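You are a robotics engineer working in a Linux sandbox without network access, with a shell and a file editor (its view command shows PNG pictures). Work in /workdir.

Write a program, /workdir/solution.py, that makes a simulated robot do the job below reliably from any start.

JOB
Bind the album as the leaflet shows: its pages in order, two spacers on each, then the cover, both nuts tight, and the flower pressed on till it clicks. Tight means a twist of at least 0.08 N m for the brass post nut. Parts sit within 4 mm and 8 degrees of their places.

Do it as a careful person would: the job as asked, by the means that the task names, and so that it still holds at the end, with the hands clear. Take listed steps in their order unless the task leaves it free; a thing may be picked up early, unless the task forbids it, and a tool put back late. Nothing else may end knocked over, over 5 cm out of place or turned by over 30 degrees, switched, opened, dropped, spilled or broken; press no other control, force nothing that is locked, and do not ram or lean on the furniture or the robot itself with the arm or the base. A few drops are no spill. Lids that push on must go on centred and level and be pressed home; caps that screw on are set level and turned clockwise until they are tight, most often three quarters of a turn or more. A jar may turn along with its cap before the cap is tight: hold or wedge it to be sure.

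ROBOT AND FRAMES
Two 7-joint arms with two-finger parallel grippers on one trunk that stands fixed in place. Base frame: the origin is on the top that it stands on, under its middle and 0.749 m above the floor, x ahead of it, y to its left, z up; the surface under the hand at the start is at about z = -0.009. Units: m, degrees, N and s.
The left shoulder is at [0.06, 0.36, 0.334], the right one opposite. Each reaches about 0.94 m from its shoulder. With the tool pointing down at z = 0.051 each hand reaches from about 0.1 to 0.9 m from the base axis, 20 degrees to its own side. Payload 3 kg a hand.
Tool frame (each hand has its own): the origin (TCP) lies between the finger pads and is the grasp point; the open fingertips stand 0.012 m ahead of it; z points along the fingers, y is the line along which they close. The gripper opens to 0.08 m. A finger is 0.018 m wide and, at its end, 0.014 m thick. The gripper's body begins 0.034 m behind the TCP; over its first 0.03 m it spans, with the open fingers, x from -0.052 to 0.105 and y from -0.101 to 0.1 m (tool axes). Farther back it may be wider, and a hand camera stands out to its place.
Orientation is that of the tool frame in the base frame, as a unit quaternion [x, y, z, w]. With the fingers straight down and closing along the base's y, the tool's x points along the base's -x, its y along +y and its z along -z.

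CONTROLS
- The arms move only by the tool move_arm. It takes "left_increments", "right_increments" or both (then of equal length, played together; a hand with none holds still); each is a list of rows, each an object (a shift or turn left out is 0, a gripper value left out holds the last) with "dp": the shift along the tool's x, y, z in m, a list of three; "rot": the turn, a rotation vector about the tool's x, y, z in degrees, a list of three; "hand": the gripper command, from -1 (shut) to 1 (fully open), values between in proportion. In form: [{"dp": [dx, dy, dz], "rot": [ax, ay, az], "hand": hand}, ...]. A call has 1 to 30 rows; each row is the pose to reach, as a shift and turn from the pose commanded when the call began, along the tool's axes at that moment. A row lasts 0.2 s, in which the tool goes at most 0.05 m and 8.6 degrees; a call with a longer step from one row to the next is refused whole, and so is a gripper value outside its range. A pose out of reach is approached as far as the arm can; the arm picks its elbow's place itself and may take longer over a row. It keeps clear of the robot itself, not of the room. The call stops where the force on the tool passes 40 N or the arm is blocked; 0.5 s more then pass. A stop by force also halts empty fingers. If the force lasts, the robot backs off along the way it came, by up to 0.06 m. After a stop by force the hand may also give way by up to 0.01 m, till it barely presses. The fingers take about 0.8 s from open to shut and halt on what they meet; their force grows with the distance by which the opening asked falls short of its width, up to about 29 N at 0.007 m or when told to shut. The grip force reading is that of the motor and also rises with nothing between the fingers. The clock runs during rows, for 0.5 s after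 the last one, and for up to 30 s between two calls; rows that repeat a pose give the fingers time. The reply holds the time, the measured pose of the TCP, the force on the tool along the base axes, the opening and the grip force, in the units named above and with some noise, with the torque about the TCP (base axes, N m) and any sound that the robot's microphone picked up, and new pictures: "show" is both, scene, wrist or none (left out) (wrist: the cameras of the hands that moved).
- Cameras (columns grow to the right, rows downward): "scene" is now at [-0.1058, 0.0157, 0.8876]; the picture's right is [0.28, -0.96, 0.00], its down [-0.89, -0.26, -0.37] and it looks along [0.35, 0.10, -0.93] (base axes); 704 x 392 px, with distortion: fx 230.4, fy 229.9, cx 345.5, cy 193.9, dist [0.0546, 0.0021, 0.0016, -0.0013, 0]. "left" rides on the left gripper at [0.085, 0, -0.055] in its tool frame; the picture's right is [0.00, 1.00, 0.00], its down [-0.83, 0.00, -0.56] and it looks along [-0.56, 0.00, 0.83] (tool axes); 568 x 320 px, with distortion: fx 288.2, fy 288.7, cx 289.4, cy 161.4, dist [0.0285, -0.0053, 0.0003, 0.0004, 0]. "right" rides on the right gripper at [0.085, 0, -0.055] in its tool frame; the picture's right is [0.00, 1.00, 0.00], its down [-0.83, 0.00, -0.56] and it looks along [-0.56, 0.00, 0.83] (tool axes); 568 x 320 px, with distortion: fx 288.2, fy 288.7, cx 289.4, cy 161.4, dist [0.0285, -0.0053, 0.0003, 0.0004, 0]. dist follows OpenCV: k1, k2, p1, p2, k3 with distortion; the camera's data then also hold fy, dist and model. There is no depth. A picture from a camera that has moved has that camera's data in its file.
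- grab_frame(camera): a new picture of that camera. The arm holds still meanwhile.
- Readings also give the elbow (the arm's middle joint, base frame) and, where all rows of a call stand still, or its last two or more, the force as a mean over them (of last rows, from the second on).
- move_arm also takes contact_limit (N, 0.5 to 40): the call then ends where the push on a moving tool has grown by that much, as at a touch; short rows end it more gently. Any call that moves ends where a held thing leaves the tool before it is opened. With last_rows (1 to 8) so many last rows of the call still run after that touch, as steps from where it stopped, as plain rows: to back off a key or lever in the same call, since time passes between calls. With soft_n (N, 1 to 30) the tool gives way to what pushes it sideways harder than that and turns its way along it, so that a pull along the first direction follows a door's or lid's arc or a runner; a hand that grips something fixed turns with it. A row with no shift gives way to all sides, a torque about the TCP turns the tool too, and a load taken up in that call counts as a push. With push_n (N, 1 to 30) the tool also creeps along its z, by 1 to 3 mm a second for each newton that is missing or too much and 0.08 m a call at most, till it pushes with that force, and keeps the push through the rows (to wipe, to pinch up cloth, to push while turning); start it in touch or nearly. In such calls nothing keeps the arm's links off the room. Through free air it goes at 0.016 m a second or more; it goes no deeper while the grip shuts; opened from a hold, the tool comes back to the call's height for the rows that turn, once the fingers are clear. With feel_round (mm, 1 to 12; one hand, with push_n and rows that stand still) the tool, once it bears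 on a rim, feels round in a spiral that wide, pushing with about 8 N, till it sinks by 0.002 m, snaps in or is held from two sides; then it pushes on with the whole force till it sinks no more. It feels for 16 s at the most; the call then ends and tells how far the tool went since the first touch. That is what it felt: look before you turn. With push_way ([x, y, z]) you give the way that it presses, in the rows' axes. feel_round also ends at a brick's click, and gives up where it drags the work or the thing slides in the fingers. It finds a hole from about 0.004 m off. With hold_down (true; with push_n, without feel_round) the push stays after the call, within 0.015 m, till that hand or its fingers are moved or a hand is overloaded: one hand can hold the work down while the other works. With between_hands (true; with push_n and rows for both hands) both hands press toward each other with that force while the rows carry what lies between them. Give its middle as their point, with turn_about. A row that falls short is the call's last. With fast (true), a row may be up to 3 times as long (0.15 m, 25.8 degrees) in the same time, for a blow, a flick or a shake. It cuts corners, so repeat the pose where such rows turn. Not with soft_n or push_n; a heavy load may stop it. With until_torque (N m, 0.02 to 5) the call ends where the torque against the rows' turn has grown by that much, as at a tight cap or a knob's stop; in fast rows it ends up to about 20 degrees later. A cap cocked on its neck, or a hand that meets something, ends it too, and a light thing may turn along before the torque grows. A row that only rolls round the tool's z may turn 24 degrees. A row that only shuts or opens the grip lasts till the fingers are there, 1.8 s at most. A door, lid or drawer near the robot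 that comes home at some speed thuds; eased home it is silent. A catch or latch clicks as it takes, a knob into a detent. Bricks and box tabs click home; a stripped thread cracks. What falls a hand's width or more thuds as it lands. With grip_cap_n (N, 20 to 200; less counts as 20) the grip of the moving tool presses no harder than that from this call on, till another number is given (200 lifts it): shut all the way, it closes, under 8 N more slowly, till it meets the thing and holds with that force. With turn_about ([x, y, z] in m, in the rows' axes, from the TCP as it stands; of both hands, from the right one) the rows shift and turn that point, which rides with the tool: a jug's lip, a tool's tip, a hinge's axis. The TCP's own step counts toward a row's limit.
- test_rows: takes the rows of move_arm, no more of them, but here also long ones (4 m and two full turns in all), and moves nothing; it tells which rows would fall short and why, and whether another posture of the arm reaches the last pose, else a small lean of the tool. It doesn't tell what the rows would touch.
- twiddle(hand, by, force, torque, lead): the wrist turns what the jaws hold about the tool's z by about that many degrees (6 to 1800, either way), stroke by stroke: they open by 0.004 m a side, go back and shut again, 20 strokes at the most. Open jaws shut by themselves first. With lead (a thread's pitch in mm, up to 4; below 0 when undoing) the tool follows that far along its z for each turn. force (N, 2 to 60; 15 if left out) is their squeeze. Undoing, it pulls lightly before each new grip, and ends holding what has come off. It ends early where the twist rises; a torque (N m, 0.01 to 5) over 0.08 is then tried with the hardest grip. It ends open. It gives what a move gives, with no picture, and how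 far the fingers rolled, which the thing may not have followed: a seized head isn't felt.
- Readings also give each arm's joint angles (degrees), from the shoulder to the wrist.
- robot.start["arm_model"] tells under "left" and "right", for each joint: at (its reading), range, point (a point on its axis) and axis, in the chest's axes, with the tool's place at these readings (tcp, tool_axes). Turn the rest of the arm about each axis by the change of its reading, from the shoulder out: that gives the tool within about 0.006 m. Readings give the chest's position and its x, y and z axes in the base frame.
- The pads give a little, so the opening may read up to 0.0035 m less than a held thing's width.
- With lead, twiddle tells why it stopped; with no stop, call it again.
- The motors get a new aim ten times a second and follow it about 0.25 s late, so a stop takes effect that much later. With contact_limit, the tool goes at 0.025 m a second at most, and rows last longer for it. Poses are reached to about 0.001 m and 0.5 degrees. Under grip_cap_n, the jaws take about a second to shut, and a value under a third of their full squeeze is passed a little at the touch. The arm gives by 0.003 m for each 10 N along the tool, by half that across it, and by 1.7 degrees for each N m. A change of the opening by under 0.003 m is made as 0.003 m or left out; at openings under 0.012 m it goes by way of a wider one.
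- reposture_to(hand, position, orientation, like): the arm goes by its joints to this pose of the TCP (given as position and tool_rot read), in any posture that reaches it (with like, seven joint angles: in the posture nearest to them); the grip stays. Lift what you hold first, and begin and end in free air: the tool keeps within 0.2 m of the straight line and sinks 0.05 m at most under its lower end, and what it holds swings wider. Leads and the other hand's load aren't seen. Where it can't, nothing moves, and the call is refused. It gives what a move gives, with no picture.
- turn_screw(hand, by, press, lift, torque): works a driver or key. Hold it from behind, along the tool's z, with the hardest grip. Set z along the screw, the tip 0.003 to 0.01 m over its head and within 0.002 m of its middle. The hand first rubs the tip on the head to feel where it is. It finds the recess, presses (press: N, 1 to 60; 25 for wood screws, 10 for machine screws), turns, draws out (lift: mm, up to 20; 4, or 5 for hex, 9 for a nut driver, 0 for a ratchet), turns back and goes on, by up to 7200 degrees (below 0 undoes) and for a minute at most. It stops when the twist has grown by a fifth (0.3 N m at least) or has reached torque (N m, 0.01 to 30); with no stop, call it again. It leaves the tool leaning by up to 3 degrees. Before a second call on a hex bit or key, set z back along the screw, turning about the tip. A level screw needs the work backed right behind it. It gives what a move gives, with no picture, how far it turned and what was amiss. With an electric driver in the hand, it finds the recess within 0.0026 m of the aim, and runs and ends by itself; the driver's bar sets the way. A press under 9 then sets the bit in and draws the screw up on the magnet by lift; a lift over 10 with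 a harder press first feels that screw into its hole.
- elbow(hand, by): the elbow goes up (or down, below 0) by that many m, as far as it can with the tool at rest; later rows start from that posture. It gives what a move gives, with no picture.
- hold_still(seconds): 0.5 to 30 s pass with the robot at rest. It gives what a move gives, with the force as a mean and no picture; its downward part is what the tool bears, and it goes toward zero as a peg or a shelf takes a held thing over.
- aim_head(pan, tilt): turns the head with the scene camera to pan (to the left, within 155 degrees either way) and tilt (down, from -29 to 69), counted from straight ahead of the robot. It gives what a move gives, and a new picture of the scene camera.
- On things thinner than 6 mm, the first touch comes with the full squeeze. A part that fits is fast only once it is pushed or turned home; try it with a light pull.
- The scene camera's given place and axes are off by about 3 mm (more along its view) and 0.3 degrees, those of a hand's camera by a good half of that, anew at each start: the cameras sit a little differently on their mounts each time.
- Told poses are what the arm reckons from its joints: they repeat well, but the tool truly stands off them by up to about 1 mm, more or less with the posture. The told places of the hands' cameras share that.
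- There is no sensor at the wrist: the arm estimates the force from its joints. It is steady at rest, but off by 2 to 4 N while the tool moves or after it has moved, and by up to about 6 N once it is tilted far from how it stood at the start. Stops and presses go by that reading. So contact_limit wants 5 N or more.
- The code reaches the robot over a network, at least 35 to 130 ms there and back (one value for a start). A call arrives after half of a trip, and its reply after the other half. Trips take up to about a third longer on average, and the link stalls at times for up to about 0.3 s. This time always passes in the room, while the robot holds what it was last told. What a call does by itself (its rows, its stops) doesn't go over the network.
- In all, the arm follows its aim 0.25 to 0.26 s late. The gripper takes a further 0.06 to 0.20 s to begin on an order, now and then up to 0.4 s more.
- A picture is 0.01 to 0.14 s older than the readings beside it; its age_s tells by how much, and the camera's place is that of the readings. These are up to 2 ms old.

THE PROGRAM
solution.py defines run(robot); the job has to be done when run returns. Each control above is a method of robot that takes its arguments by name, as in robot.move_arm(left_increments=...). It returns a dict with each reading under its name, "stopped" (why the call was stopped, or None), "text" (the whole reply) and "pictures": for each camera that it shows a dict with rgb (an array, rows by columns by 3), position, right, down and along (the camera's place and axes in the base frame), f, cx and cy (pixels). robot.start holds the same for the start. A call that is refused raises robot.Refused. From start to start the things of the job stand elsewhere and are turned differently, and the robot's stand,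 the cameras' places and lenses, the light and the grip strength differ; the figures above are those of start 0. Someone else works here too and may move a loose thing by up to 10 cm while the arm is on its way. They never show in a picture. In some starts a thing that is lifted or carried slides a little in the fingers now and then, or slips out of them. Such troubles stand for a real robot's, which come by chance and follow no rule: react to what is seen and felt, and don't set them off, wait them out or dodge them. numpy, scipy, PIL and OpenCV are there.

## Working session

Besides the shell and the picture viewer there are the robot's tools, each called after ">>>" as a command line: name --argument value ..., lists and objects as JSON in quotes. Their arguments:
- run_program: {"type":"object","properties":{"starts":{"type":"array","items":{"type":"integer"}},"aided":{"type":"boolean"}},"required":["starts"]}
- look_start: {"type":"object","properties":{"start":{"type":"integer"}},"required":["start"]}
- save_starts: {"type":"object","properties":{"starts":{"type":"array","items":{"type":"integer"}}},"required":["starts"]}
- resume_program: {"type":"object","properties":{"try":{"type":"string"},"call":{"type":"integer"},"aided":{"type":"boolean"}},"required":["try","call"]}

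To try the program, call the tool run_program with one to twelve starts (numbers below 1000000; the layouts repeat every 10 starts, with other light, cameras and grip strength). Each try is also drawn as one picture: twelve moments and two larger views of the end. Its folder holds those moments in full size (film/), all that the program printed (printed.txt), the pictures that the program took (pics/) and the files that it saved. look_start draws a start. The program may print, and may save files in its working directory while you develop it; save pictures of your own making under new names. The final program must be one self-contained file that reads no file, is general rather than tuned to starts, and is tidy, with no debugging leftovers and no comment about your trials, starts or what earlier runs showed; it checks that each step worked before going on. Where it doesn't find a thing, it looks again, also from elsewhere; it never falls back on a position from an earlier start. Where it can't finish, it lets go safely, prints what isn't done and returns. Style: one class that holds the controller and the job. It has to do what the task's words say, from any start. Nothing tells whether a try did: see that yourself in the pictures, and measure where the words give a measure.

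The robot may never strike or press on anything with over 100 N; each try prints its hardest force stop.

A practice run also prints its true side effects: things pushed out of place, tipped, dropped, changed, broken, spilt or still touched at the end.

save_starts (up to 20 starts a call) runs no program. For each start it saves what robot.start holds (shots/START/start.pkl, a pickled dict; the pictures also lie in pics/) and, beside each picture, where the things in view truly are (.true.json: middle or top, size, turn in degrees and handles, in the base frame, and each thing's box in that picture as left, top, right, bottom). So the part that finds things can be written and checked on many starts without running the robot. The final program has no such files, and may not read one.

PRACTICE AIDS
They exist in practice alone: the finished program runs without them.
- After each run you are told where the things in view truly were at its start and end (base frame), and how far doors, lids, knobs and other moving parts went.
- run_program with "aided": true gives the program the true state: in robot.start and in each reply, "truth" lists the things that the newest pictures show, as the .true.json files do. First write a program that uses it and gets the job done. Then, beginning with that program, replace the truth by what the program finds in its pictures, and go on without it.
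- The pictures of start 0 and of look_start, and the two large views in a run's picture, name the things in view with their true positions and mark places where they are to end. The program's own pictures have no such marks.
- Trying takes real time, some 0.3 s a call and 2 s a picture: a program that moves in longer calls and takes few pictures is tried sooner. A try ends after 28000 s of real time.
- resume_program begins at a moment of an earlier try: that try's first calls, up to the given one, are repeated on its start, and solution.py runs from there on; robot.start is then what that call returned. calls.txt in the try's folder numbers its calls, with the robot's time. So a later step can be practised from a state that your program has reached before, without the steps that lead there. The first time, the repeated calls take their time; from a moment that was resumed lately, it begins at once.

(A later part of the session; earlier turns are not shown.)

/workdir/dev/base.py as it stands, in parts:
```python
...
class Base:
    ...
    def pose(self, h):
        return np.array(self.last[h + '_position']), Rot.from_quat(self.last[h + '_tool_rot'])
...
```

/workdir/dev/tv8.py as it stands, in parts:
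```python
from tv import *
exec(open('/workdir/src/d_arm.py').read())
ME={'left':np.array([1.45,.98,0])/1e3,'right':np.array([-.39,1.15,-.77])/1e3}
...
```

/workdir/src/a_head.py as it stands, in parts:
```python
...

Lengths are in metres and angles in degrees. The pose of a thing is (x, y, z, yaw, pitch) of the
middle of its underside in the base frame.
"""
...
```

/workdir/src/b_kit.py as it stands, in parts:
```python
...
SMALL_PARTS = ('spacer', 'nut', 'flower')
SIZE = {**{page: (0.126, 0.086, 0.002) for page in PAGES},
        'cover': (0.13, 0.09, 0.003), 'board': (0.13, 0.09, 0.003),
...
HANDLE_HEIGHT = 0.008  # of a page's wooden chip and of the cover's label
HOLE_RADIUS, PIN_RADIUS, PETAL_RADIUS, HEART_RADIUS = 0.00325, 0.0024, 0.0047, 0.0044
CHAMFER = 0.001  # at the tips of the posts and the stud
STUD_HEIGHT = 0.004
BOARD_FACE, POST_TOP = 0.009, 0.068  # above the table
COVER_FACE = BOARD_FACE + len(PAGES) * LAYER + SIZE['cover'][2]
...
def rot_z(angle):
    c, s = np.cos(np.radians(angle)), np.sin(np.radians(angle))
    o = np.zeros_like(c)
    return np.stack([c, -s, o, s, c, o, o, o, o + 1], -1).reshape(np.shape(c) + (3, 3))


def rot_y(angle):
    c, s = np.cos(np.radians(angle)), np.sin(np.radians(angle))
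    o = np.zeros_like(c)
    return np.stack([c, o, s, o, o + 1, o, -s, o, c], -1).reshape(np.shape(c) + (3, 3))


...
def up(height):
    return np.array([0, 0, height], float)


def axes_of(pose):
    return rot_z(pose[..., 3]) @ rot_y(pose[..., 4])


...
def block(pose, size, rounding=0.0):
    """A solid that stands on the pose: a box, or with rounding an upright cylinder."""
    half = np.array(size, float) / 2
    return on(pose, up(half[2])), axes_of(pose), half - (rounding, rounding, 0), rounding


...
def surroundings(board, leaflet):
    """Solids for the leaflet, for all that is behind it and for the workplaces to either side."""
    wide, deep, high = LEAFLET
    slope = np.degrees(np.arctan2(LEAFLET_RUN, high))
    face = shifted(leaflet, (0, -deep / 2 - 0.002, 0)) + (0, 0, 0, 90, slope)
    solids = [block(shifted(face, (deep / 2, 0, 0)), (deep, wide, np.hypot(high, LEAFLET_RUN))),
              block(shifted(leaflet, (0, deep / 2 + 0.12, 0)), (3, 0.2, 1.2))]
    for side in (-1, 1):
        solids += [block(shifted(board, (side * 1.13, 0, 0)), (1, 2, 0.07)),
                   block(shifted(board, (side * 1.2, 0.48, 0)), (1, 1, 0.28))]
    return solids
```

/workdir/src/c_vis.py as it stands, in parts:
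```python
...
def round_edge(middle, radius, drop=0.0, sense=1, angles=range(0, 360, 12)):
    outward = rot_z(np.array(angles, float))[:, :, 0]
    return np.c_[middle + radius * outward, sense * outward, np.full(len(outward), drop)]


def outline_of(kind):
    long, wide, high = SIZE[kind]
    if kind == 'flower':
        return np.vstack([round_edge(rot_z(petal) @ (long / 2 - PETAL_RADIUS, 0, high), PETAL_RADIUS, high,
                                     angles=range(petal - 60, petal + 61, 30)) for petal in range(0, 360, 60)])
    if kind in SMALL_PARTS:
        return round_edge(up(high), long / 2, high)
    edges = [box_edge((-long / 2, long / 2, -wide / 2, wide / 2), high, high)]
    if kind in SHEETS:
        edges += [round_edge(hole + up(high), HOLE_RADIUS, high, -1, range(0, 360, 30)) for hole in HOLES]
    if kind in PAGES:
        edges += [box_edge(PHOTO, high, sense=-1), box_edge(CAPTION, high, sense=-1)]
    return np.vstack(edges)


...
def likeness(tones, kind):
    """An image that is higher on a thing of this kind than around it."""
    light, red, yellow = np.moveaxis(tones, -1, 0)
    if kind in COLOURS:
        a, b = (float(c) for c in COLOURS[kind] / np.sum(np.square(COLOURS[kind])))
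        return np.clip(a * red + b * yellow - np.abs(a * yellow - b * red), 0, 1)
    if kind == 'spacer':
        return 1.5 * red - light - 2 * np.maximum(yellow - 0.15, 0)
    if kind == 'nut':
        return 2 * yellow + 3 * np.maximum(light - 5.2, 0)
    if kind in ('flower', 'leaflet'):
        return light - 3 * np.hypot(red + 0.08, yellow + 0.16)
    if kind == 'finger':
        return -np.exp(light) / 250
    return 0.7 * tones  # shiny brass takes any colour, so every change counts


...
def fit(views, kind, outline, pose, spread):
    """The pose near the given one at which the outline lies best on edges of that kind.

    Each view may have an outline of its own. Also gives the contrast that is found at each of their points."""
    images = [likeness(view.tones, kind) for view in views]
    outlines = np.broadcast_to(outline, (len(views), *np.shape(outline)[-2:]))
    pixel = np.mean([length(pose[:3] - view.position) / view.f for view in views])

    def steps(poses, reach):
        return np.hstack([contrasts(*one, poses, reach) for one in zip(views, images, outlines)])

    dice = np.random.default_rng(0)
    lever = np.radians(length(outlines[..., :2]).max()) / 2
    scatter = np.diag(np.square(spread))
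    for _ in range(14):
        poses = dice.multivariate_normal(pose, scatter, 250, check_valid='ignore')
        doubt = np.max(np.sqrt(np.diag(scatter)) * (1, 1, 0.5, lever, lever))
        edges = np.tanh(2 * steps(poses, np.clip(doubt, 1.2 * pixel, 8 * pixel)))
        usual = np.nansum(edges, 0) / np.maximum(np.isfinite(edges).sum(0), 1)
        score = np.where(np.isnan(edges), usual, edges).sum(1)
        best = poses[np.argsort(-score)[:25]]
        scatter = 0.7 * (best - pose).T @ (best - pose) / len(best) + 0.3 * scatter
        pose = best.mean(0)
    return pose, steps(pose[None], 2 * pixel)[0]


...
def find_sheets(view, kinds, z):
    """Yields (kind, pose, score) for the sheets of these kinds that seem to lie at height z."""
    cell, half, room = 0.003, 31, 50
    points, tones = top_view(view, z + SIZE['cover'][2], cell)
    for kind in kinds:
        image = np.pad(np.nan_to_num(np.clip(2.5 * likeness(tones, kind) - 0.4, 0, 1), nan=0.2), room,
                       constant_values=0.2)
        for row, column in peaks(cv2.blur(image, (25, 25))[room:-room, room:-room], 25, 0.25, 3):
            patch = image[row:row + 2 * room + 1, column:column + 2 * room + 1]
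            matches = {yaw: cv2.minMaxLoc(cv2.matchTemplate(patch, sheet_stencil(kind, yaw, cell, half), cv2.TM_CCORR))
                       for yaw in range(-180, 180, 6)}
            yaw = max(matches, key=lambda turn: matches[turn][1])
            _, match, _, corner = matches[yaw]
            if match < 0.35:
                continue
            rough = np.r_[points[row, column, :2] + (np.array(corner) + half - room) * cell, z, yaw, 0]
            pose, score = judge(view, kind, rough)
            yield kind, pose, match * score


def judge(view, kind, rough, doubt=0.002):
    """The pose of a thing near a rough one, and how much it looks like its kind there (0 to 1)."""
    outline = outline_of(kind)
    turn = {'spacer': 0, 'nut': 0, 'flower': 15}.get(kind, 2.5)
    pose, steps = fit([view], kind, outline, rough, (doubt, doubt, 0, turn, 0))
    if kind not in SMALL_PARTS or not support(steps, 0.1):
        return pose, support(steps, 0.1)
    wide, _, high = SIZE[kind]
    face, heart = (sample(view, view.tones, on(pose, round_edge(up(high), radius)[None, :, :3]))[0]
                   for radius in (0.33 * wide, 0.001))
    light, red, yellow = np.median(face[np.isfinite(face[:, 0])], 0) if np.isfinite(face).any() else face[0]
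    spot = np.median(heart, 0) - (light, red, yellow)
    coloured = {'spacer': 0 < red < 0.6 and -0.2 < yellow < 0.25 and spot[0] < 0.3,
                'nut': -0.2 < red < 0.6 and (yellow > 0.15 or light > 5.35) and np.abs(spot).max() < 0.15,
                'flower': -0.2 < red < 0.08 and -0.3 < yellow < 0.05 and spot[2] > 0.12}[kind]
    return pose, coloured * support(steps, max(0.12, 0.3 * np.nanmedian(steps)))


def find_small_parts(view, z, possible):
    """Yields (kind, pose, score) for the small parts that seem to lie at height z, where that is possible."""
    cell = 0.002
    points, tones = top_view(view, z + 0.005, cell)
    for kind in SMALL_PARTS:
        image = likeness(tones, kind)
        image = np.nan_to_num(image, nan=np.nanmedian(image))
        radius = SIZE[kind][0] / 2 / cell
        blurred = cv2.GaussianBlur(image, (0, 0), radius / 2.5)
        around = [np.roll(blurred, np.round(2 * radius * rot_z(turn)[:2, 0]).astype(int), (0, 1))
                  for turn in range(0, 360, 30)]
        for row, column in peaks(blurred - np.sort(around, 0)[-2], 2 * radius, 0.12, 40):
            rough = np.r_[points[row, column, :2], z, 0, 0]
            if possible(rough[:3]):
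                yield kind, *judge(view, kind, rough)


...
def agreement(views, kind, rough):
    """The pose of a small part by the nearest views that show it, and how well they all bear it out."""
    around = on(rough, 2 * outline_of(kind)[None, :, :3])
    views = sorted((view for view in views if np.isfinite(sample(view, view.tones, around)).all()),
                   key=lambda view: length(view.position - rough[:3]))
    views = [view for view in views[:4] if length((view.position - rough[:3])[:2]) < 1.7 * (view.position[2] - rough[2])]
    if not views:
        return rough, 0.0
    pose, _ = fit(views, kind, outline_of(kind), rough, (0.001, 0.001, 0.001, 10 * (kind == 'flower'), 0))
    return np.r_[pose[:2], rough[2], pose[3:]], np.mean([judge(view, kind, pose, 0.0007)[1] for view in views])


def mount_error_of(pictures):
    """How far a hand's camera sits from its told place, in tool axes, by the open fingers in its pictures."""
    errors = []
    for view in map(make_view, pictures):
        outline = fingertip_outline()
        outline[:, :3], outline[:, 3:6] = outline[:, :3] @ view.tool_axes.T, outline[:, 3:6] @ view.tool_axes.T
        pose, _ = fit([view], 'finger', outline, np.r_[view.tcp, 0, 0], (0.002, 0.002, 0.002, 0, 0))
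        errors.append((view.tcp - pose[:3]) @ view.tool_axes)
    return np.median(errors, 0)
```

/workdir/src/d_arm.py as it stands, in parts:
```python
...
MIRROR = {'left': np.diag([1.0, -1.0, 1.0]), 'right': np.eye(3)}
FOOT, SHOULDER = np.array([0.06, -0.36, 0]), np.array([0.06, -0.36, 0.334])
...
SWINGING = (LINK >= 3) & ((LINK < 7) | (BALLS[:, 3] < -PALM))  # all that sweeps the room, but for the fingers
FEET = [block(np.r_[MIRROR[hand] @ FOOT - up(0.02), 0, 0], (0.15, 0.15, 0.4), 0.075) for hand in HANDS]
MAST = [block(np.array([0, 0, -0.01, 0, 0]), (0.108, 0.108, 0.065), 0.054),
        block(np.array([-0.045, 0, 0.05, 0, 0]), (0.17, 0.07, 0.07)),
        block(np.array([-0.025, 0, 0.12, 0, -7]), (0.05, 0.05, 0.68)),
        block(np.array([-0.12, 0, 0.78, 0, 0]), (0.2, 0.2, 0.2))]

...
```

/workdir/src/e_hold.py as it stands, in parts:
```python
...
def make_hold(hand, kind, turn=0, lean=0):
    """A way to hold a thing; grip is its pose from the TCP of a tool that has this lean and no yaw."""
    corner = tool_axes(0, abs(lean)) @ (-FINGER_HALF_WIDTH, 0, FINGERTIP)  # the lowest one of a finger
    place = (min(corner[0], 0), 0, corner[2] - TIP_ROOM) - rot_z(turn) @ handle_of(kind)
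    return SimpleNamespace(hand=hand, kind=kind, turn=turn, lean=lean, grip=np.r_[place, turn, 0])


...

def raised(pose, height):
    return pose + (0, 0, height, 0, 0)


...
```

View /workdir/v/a.png

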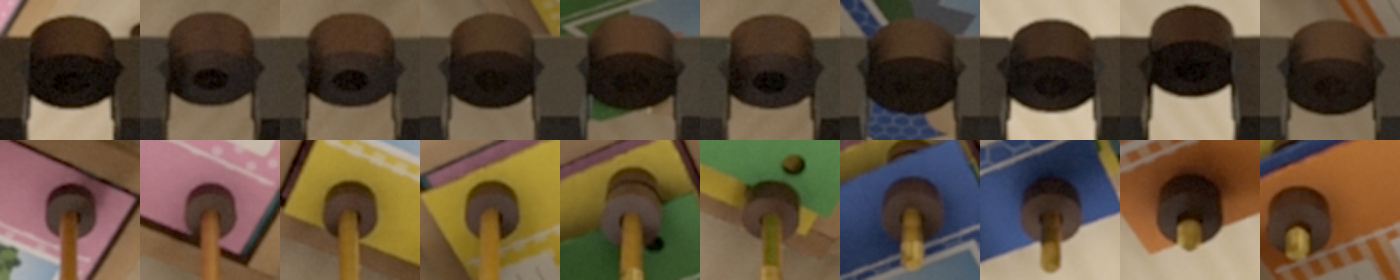

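```bash
cd /workdir && cp -r src src_v1 && python - <<'E'
def edit(p, *pairs):
    s=open(p).read()
    for a,b in pairs:
        assert s.count(a)==1,(p,a,s.count(a))
        s=s.replace(a,b)
    open(p,'w').write(s)
edit('src/a_head.py',('''(x, y, z, yaw, pitch) of the
middle''','''(x, y, z, yaw, pitch, roll) of
the middle'''))
edit('src/b_kit.py',
("(0.126, 0.086, 0.002)","(0.126, 0.086, 0.0022)"),
("0.009, 0.068  #","0.009, 0.0695  #"),
("0.0047, 0.0044","0.0047, 0.0042"),
('''def axes_of(pose):
    return rot_z(pose[..., 3]) @ rot_y(pose[..., 4])
''','''def level(point, yaw=0.0):
    return np.r_[point, yaw, 0.0, 0.0]


def raised(pose, height):
    return pose + level(up(height))


def turned(pose, angle):
    return pose + level(up(0), angle)


def axes_of(pose):
    return rot_z(pose[..., 3]) @ rot_y(pose[..., 4] + 90) @ rot_z(pose[..., 5]) @ rot_y(-90)
'''),
("+ (0, 0, 0, 90, slope)","+ (0, 0, 0, 90, slope, 0)"))
edit('src/d_arm.py',
("block(np.r_[MIRROR[hand] @ FOOT - up(0.02), 0, 0],","block(level(MIRROR[hand] @ FOOT - up(0.02)),"),
("np.array([0, 0, -0.01, 0, 0])","level((0, 0, -0.01))"),
("np.array([-0.045, 0, 0.05, 0, 0])","level((-0.045, 0, 0.05))"),
("np.array([-0.025, 0, 0.12, 0, -7])","np.array([-0.025, 0, 0.12, 0, -7, 0])"),
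("np.array([-0.12, 0, 0.78, 0, 0])","level((-0.12, 0, 0.78))"))
s=open('src/e_hold.py').read(); s=s[:s.index('\ndef raised')].replace("np.r_[place, turn, 0]","level(place, turn)")+'\n'; open('src/e_hold.py','w').write(s)
edit('src/c_vis.py',
('''        return np.vstack([round_edge(rot_z(petal) @ (long / 2 - PETAL_RADIUS, 0, high), PETAL_RADIUS, high,
                                     angles=range(petal - 60, petal + 61, 30)) for petal in range(0, 360, 60)])
''','''        petals = [round_edge(rot_z(petal) @ (long / 2 - PETAL_RADIUS, 0, high), PETAL_RADIUS, high,
                             angles=range(petal - 60, petal + 61, 30)) for petal in range(0, 360, 60)]
        return np.vstack(petals + [round_edge(up(high), HEART_RADIUS, sense=-1, angles=range(0, 360, 20))])
'''),
("return 1.5 * red - light","return 1.5 * np.minimum(red, 0.35) - light"),
('''    scatter = np.diag(np.square(spread))
''','''    scatter = np.diag(np.square(np.pad(spread, (0, 6 - len(spread)))))
'''),
("(1, 1, 0.5, lever, lever)","(1, 1, 0.5, lever, lever, lever)"),
("rough = np.r_[points[row, column, :2] + (np.array(corner) + half - room) * cell, z, yaw, 0]","rough = level(np.r_[points[row, column, :2] + (np.array(corner) + half - room) * cell, z], yaw)"),
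("rough = np.r_[points[row, column, :2], z, 0, 0]","rough = level(np.r_[points[row, column, :2], z])"),
("np.r_[view.tcp, 0, 0], (0.002, 0.002, 0.002, 0, 0))","level(view.tcp), (0.002, 0.002, 0.002))"),
("(doubt, doubt, 0, turn, 0)","(doubt, doubt, 0, turn)"),
("10 * (kind == 'flower'), 0))","10 * (kind == 'flower')))"),
)
E
tail -5 src/e_hold.py | cat -A | tail -4; cat dev/sv.py; cat dev/tv.py | head -40; W=150 ./lg 010_25 178 213 | grep -v "rep " | head -50
```

```text
    one = np.vstack([FINGER, FINGER * (0, 1, 1)]) + (0, gap / 2, 0)$
    return np.vstack([one, one * (1, -1, 1)])$
$
$
# offline survey on saved pictures
import sys,time,glob
exec(''.join(open(f).read() for f in sorted(glob.glob('/workdir/src/[a-f]_*.py'))))
import tv; from u import ld
np.set_printoptions(suppress=True,linewidth=220,precision=3,legacy='1.25')
class S(AlbumBinder):
    def __init__(s,n):
        AlbumBinder.__init__(s,SimpleNamespace(start={})); s.pics={h:[ld(f'007_start{n}',f'{h}{k}')['pic'] for k in range(6)] for h in HANDS}; s.reading={'pictures':{'scene':ld(f'007_start{n}','scene0')['pic']}}
    def picture(s,h): return s.pics[h].pop(0)
    rise=park=set_gap=travel=command=lambda *a,**k:None
for n in map(int,sys.argv[1:]):
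    t=time.time(); s=S(n); s.survey(); T=tv.truth(n)
    b=[p for k,p in T if k=='board'][0]
    print(n,'cpu %.0f'%(time.time()-t),'table %.4f'%s.table,tv.table_of(n),'board',(s.board-b)[[0,1,3]],'missing',[(k,p[:2]) for k,p in T if k not in('board','leaflet') and not any(x.kind==k and length((x.pose-p)[:2])<.006 for x in s.things)],'false',[(x.kind,x.pose[:2],round(x.score,2)) for x in s.things if not any(x.kind==k and length((x.pose-p)[:2])<.006 for k,p in T)],flush=True)
import sys, time, pickle, glob
from u import ld, bgr, grid
exec(''.join(open('/workdir/src/'+f).read() for f in ('a_head.py','b_kit.py','c_vis.py')))
np.set_printoptions(suppress=True,linewidth=220,precision=3)
TR=pickle.load(open('/workdir/dev/truth.pkl','rb'))
def kind_of(n):
    if 'album page' in n: return n.split()[0]
    for k,w in (('cover','front cover'),('board','back board'),('spacer','spacer'),('nut','post nut'),('flower','flower'),('leaflet','album leaflet')):
        if w in n: return k
def truth(s):
    out=[]
    for t in TR[s%10]:
        k=kind_of(t['name'])
        if k and not any(o[0]==k and length(o[1][:2]-t['centre'][:2])<.005 for o in out): out.append((k,np.r_[t['centre'][:2],0,t['yaw'],0]))
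    extra={2:(0.318,0.17,0,-89,0),9:(0.323,-0.176,0,-86,0),7:(0.326,0.1495,0,-87,0)}
    if s%10 in extra and not any(o[0]=='board' for o in out): out.append(('board',np.array(extra[s%10])))
    return out
def table_of(s):
    return [t for t in ld(f'007_start{s}','scene0')['truth'] if 'page' in t['name'] or 'spacer' in t['name']][0]['foot_top_z'][0]
def mount_error(pics):
    errs=[]
    for pic in pics:
        view=make_view(pic); o=fingertip_outline()
        o[:,:3]=o[:,:3]@view.tool_axes.T; o[:,3:6]=o[:,3:6]@view.tool_axes.T
        pose,_=fit([view],'finger',o,np.r_[view.tcp,0,0],(.002,.002,.002,0,0))
        errs.append((view.tcp-pose[:3])@view.tool_axes)
    return np.median(errs,0),np.array(errs)
def draw(pic,view,outline,pose,S=2,im=None,col=(0,0,255)):
    if im is None: im=cv2.resize((255*(bgr(pic)/255.)**.7).astype(np.uint8),None,fx=S,fy=S,interpolation=cv2.INTER_CUBIC)
    P=on(pose,outline[:,:3]); N=outline[:,3:6]@axes_of(pose).T
    P=P-((N*(view.position-P)).sum(1)>0)[:,None]*outline[:,6:7]*axes_of(pose)[:,2]
    for u,v in project(view,P): cv2.circle(im,(int((u+.5)*S),int((v+.5)*S)),1,col,-1)
    return im
PRINT the yellow page: the yellow slipped out of the fingers
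RECOVER [call 179 t 307.7 cpu 98]
 #183 left {n: 1, hand: 1.0} t 316.0 [240.4 671.7 380.2] F [-1.3, 0.9, 1.9] T -0.01 gap 0.08 q [-58 -36 -1 145 -1 70 1] 
 #185 grab_frame left
 #187 grab_frame left
 #190 grab_frame left
 #192 grab_frame left
 #195 grab_frame left
 #197 grab_frame left
 #199 right {n: 1, hand: 1.0} t 335.0 [ 240.4 -671.8 379.8] F [-0.2, -0.2, 0.3] T -0.06 gap 0.0796 q [-58 -36 -2 145 -1 70 1] 
 #201 grab_frame right
 #203 grab_frame right
 #205 grab_frame right
 #207 grab_frame right
 #210 grab_frame right
 #212 grab_frame right
SURVEY cpu 24.1 table -0.006443933127259292 board [347.59 -46.05 -6.27 -90.63 0. ] {left: array([-0.79, -1.49, 1.16]), right: array([ 0.7 , 0.12, -0.8
 thing cover [202.48 -9.81 -6.44 1.28 0. ] 10.03
 thing green [ 434.73 -380.67 -6.44 104.92 0. ] 8.11
 thing blue [259.21 413.45 -6.44 33.64 0. ] 5.35
 thing yellow [302.96 73.07 -6.44 -87.72 0. ] 4.41
 thing orange [417.43 131.73 -6.44 -92.11 0. ] 2.29
 thing spacer [ 99.78 -35.46 -6.44 0. 0. ] 1.00
 thing flower [ 391.52 -231.08 -6.44 -5.02 0. ] 1.00
 thing spacer [ 318.73 -302.63 -6.44 0. 0. ] 1.00
 thing spacer [ 299.75 -175.09 -6.44 0. 0. ] 1.00
 thing spacer [ 211.06 -109.63 -6.44 0. 0. ] 1.00
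 thing nut [ 373.15 -277.65 -6.44 0. 0. ] 1.00
 thing spacer [ 324.76 -410.27 -6.44 0. 0. ] 1.00
 thing spacer [ 178.01 -206.89 -6.44 0. 0. ] 1.00
 thing spacer [ 126.78 -196.61 -6.44 0. 0. ] 1.00
 thing nut [ 136.45 -503.72 -6.44 0. 0. ] 1.00
 thing spacer [ 167.73 -406.46 -6.44 0. 0. ] 0.97
ADD_SHEET yellow [call 213 t 349.7 cpu 122]
PRINT the yellow page: no yellow is within reach
RECOVER [call 213 t 349.7 cpu 122]
```

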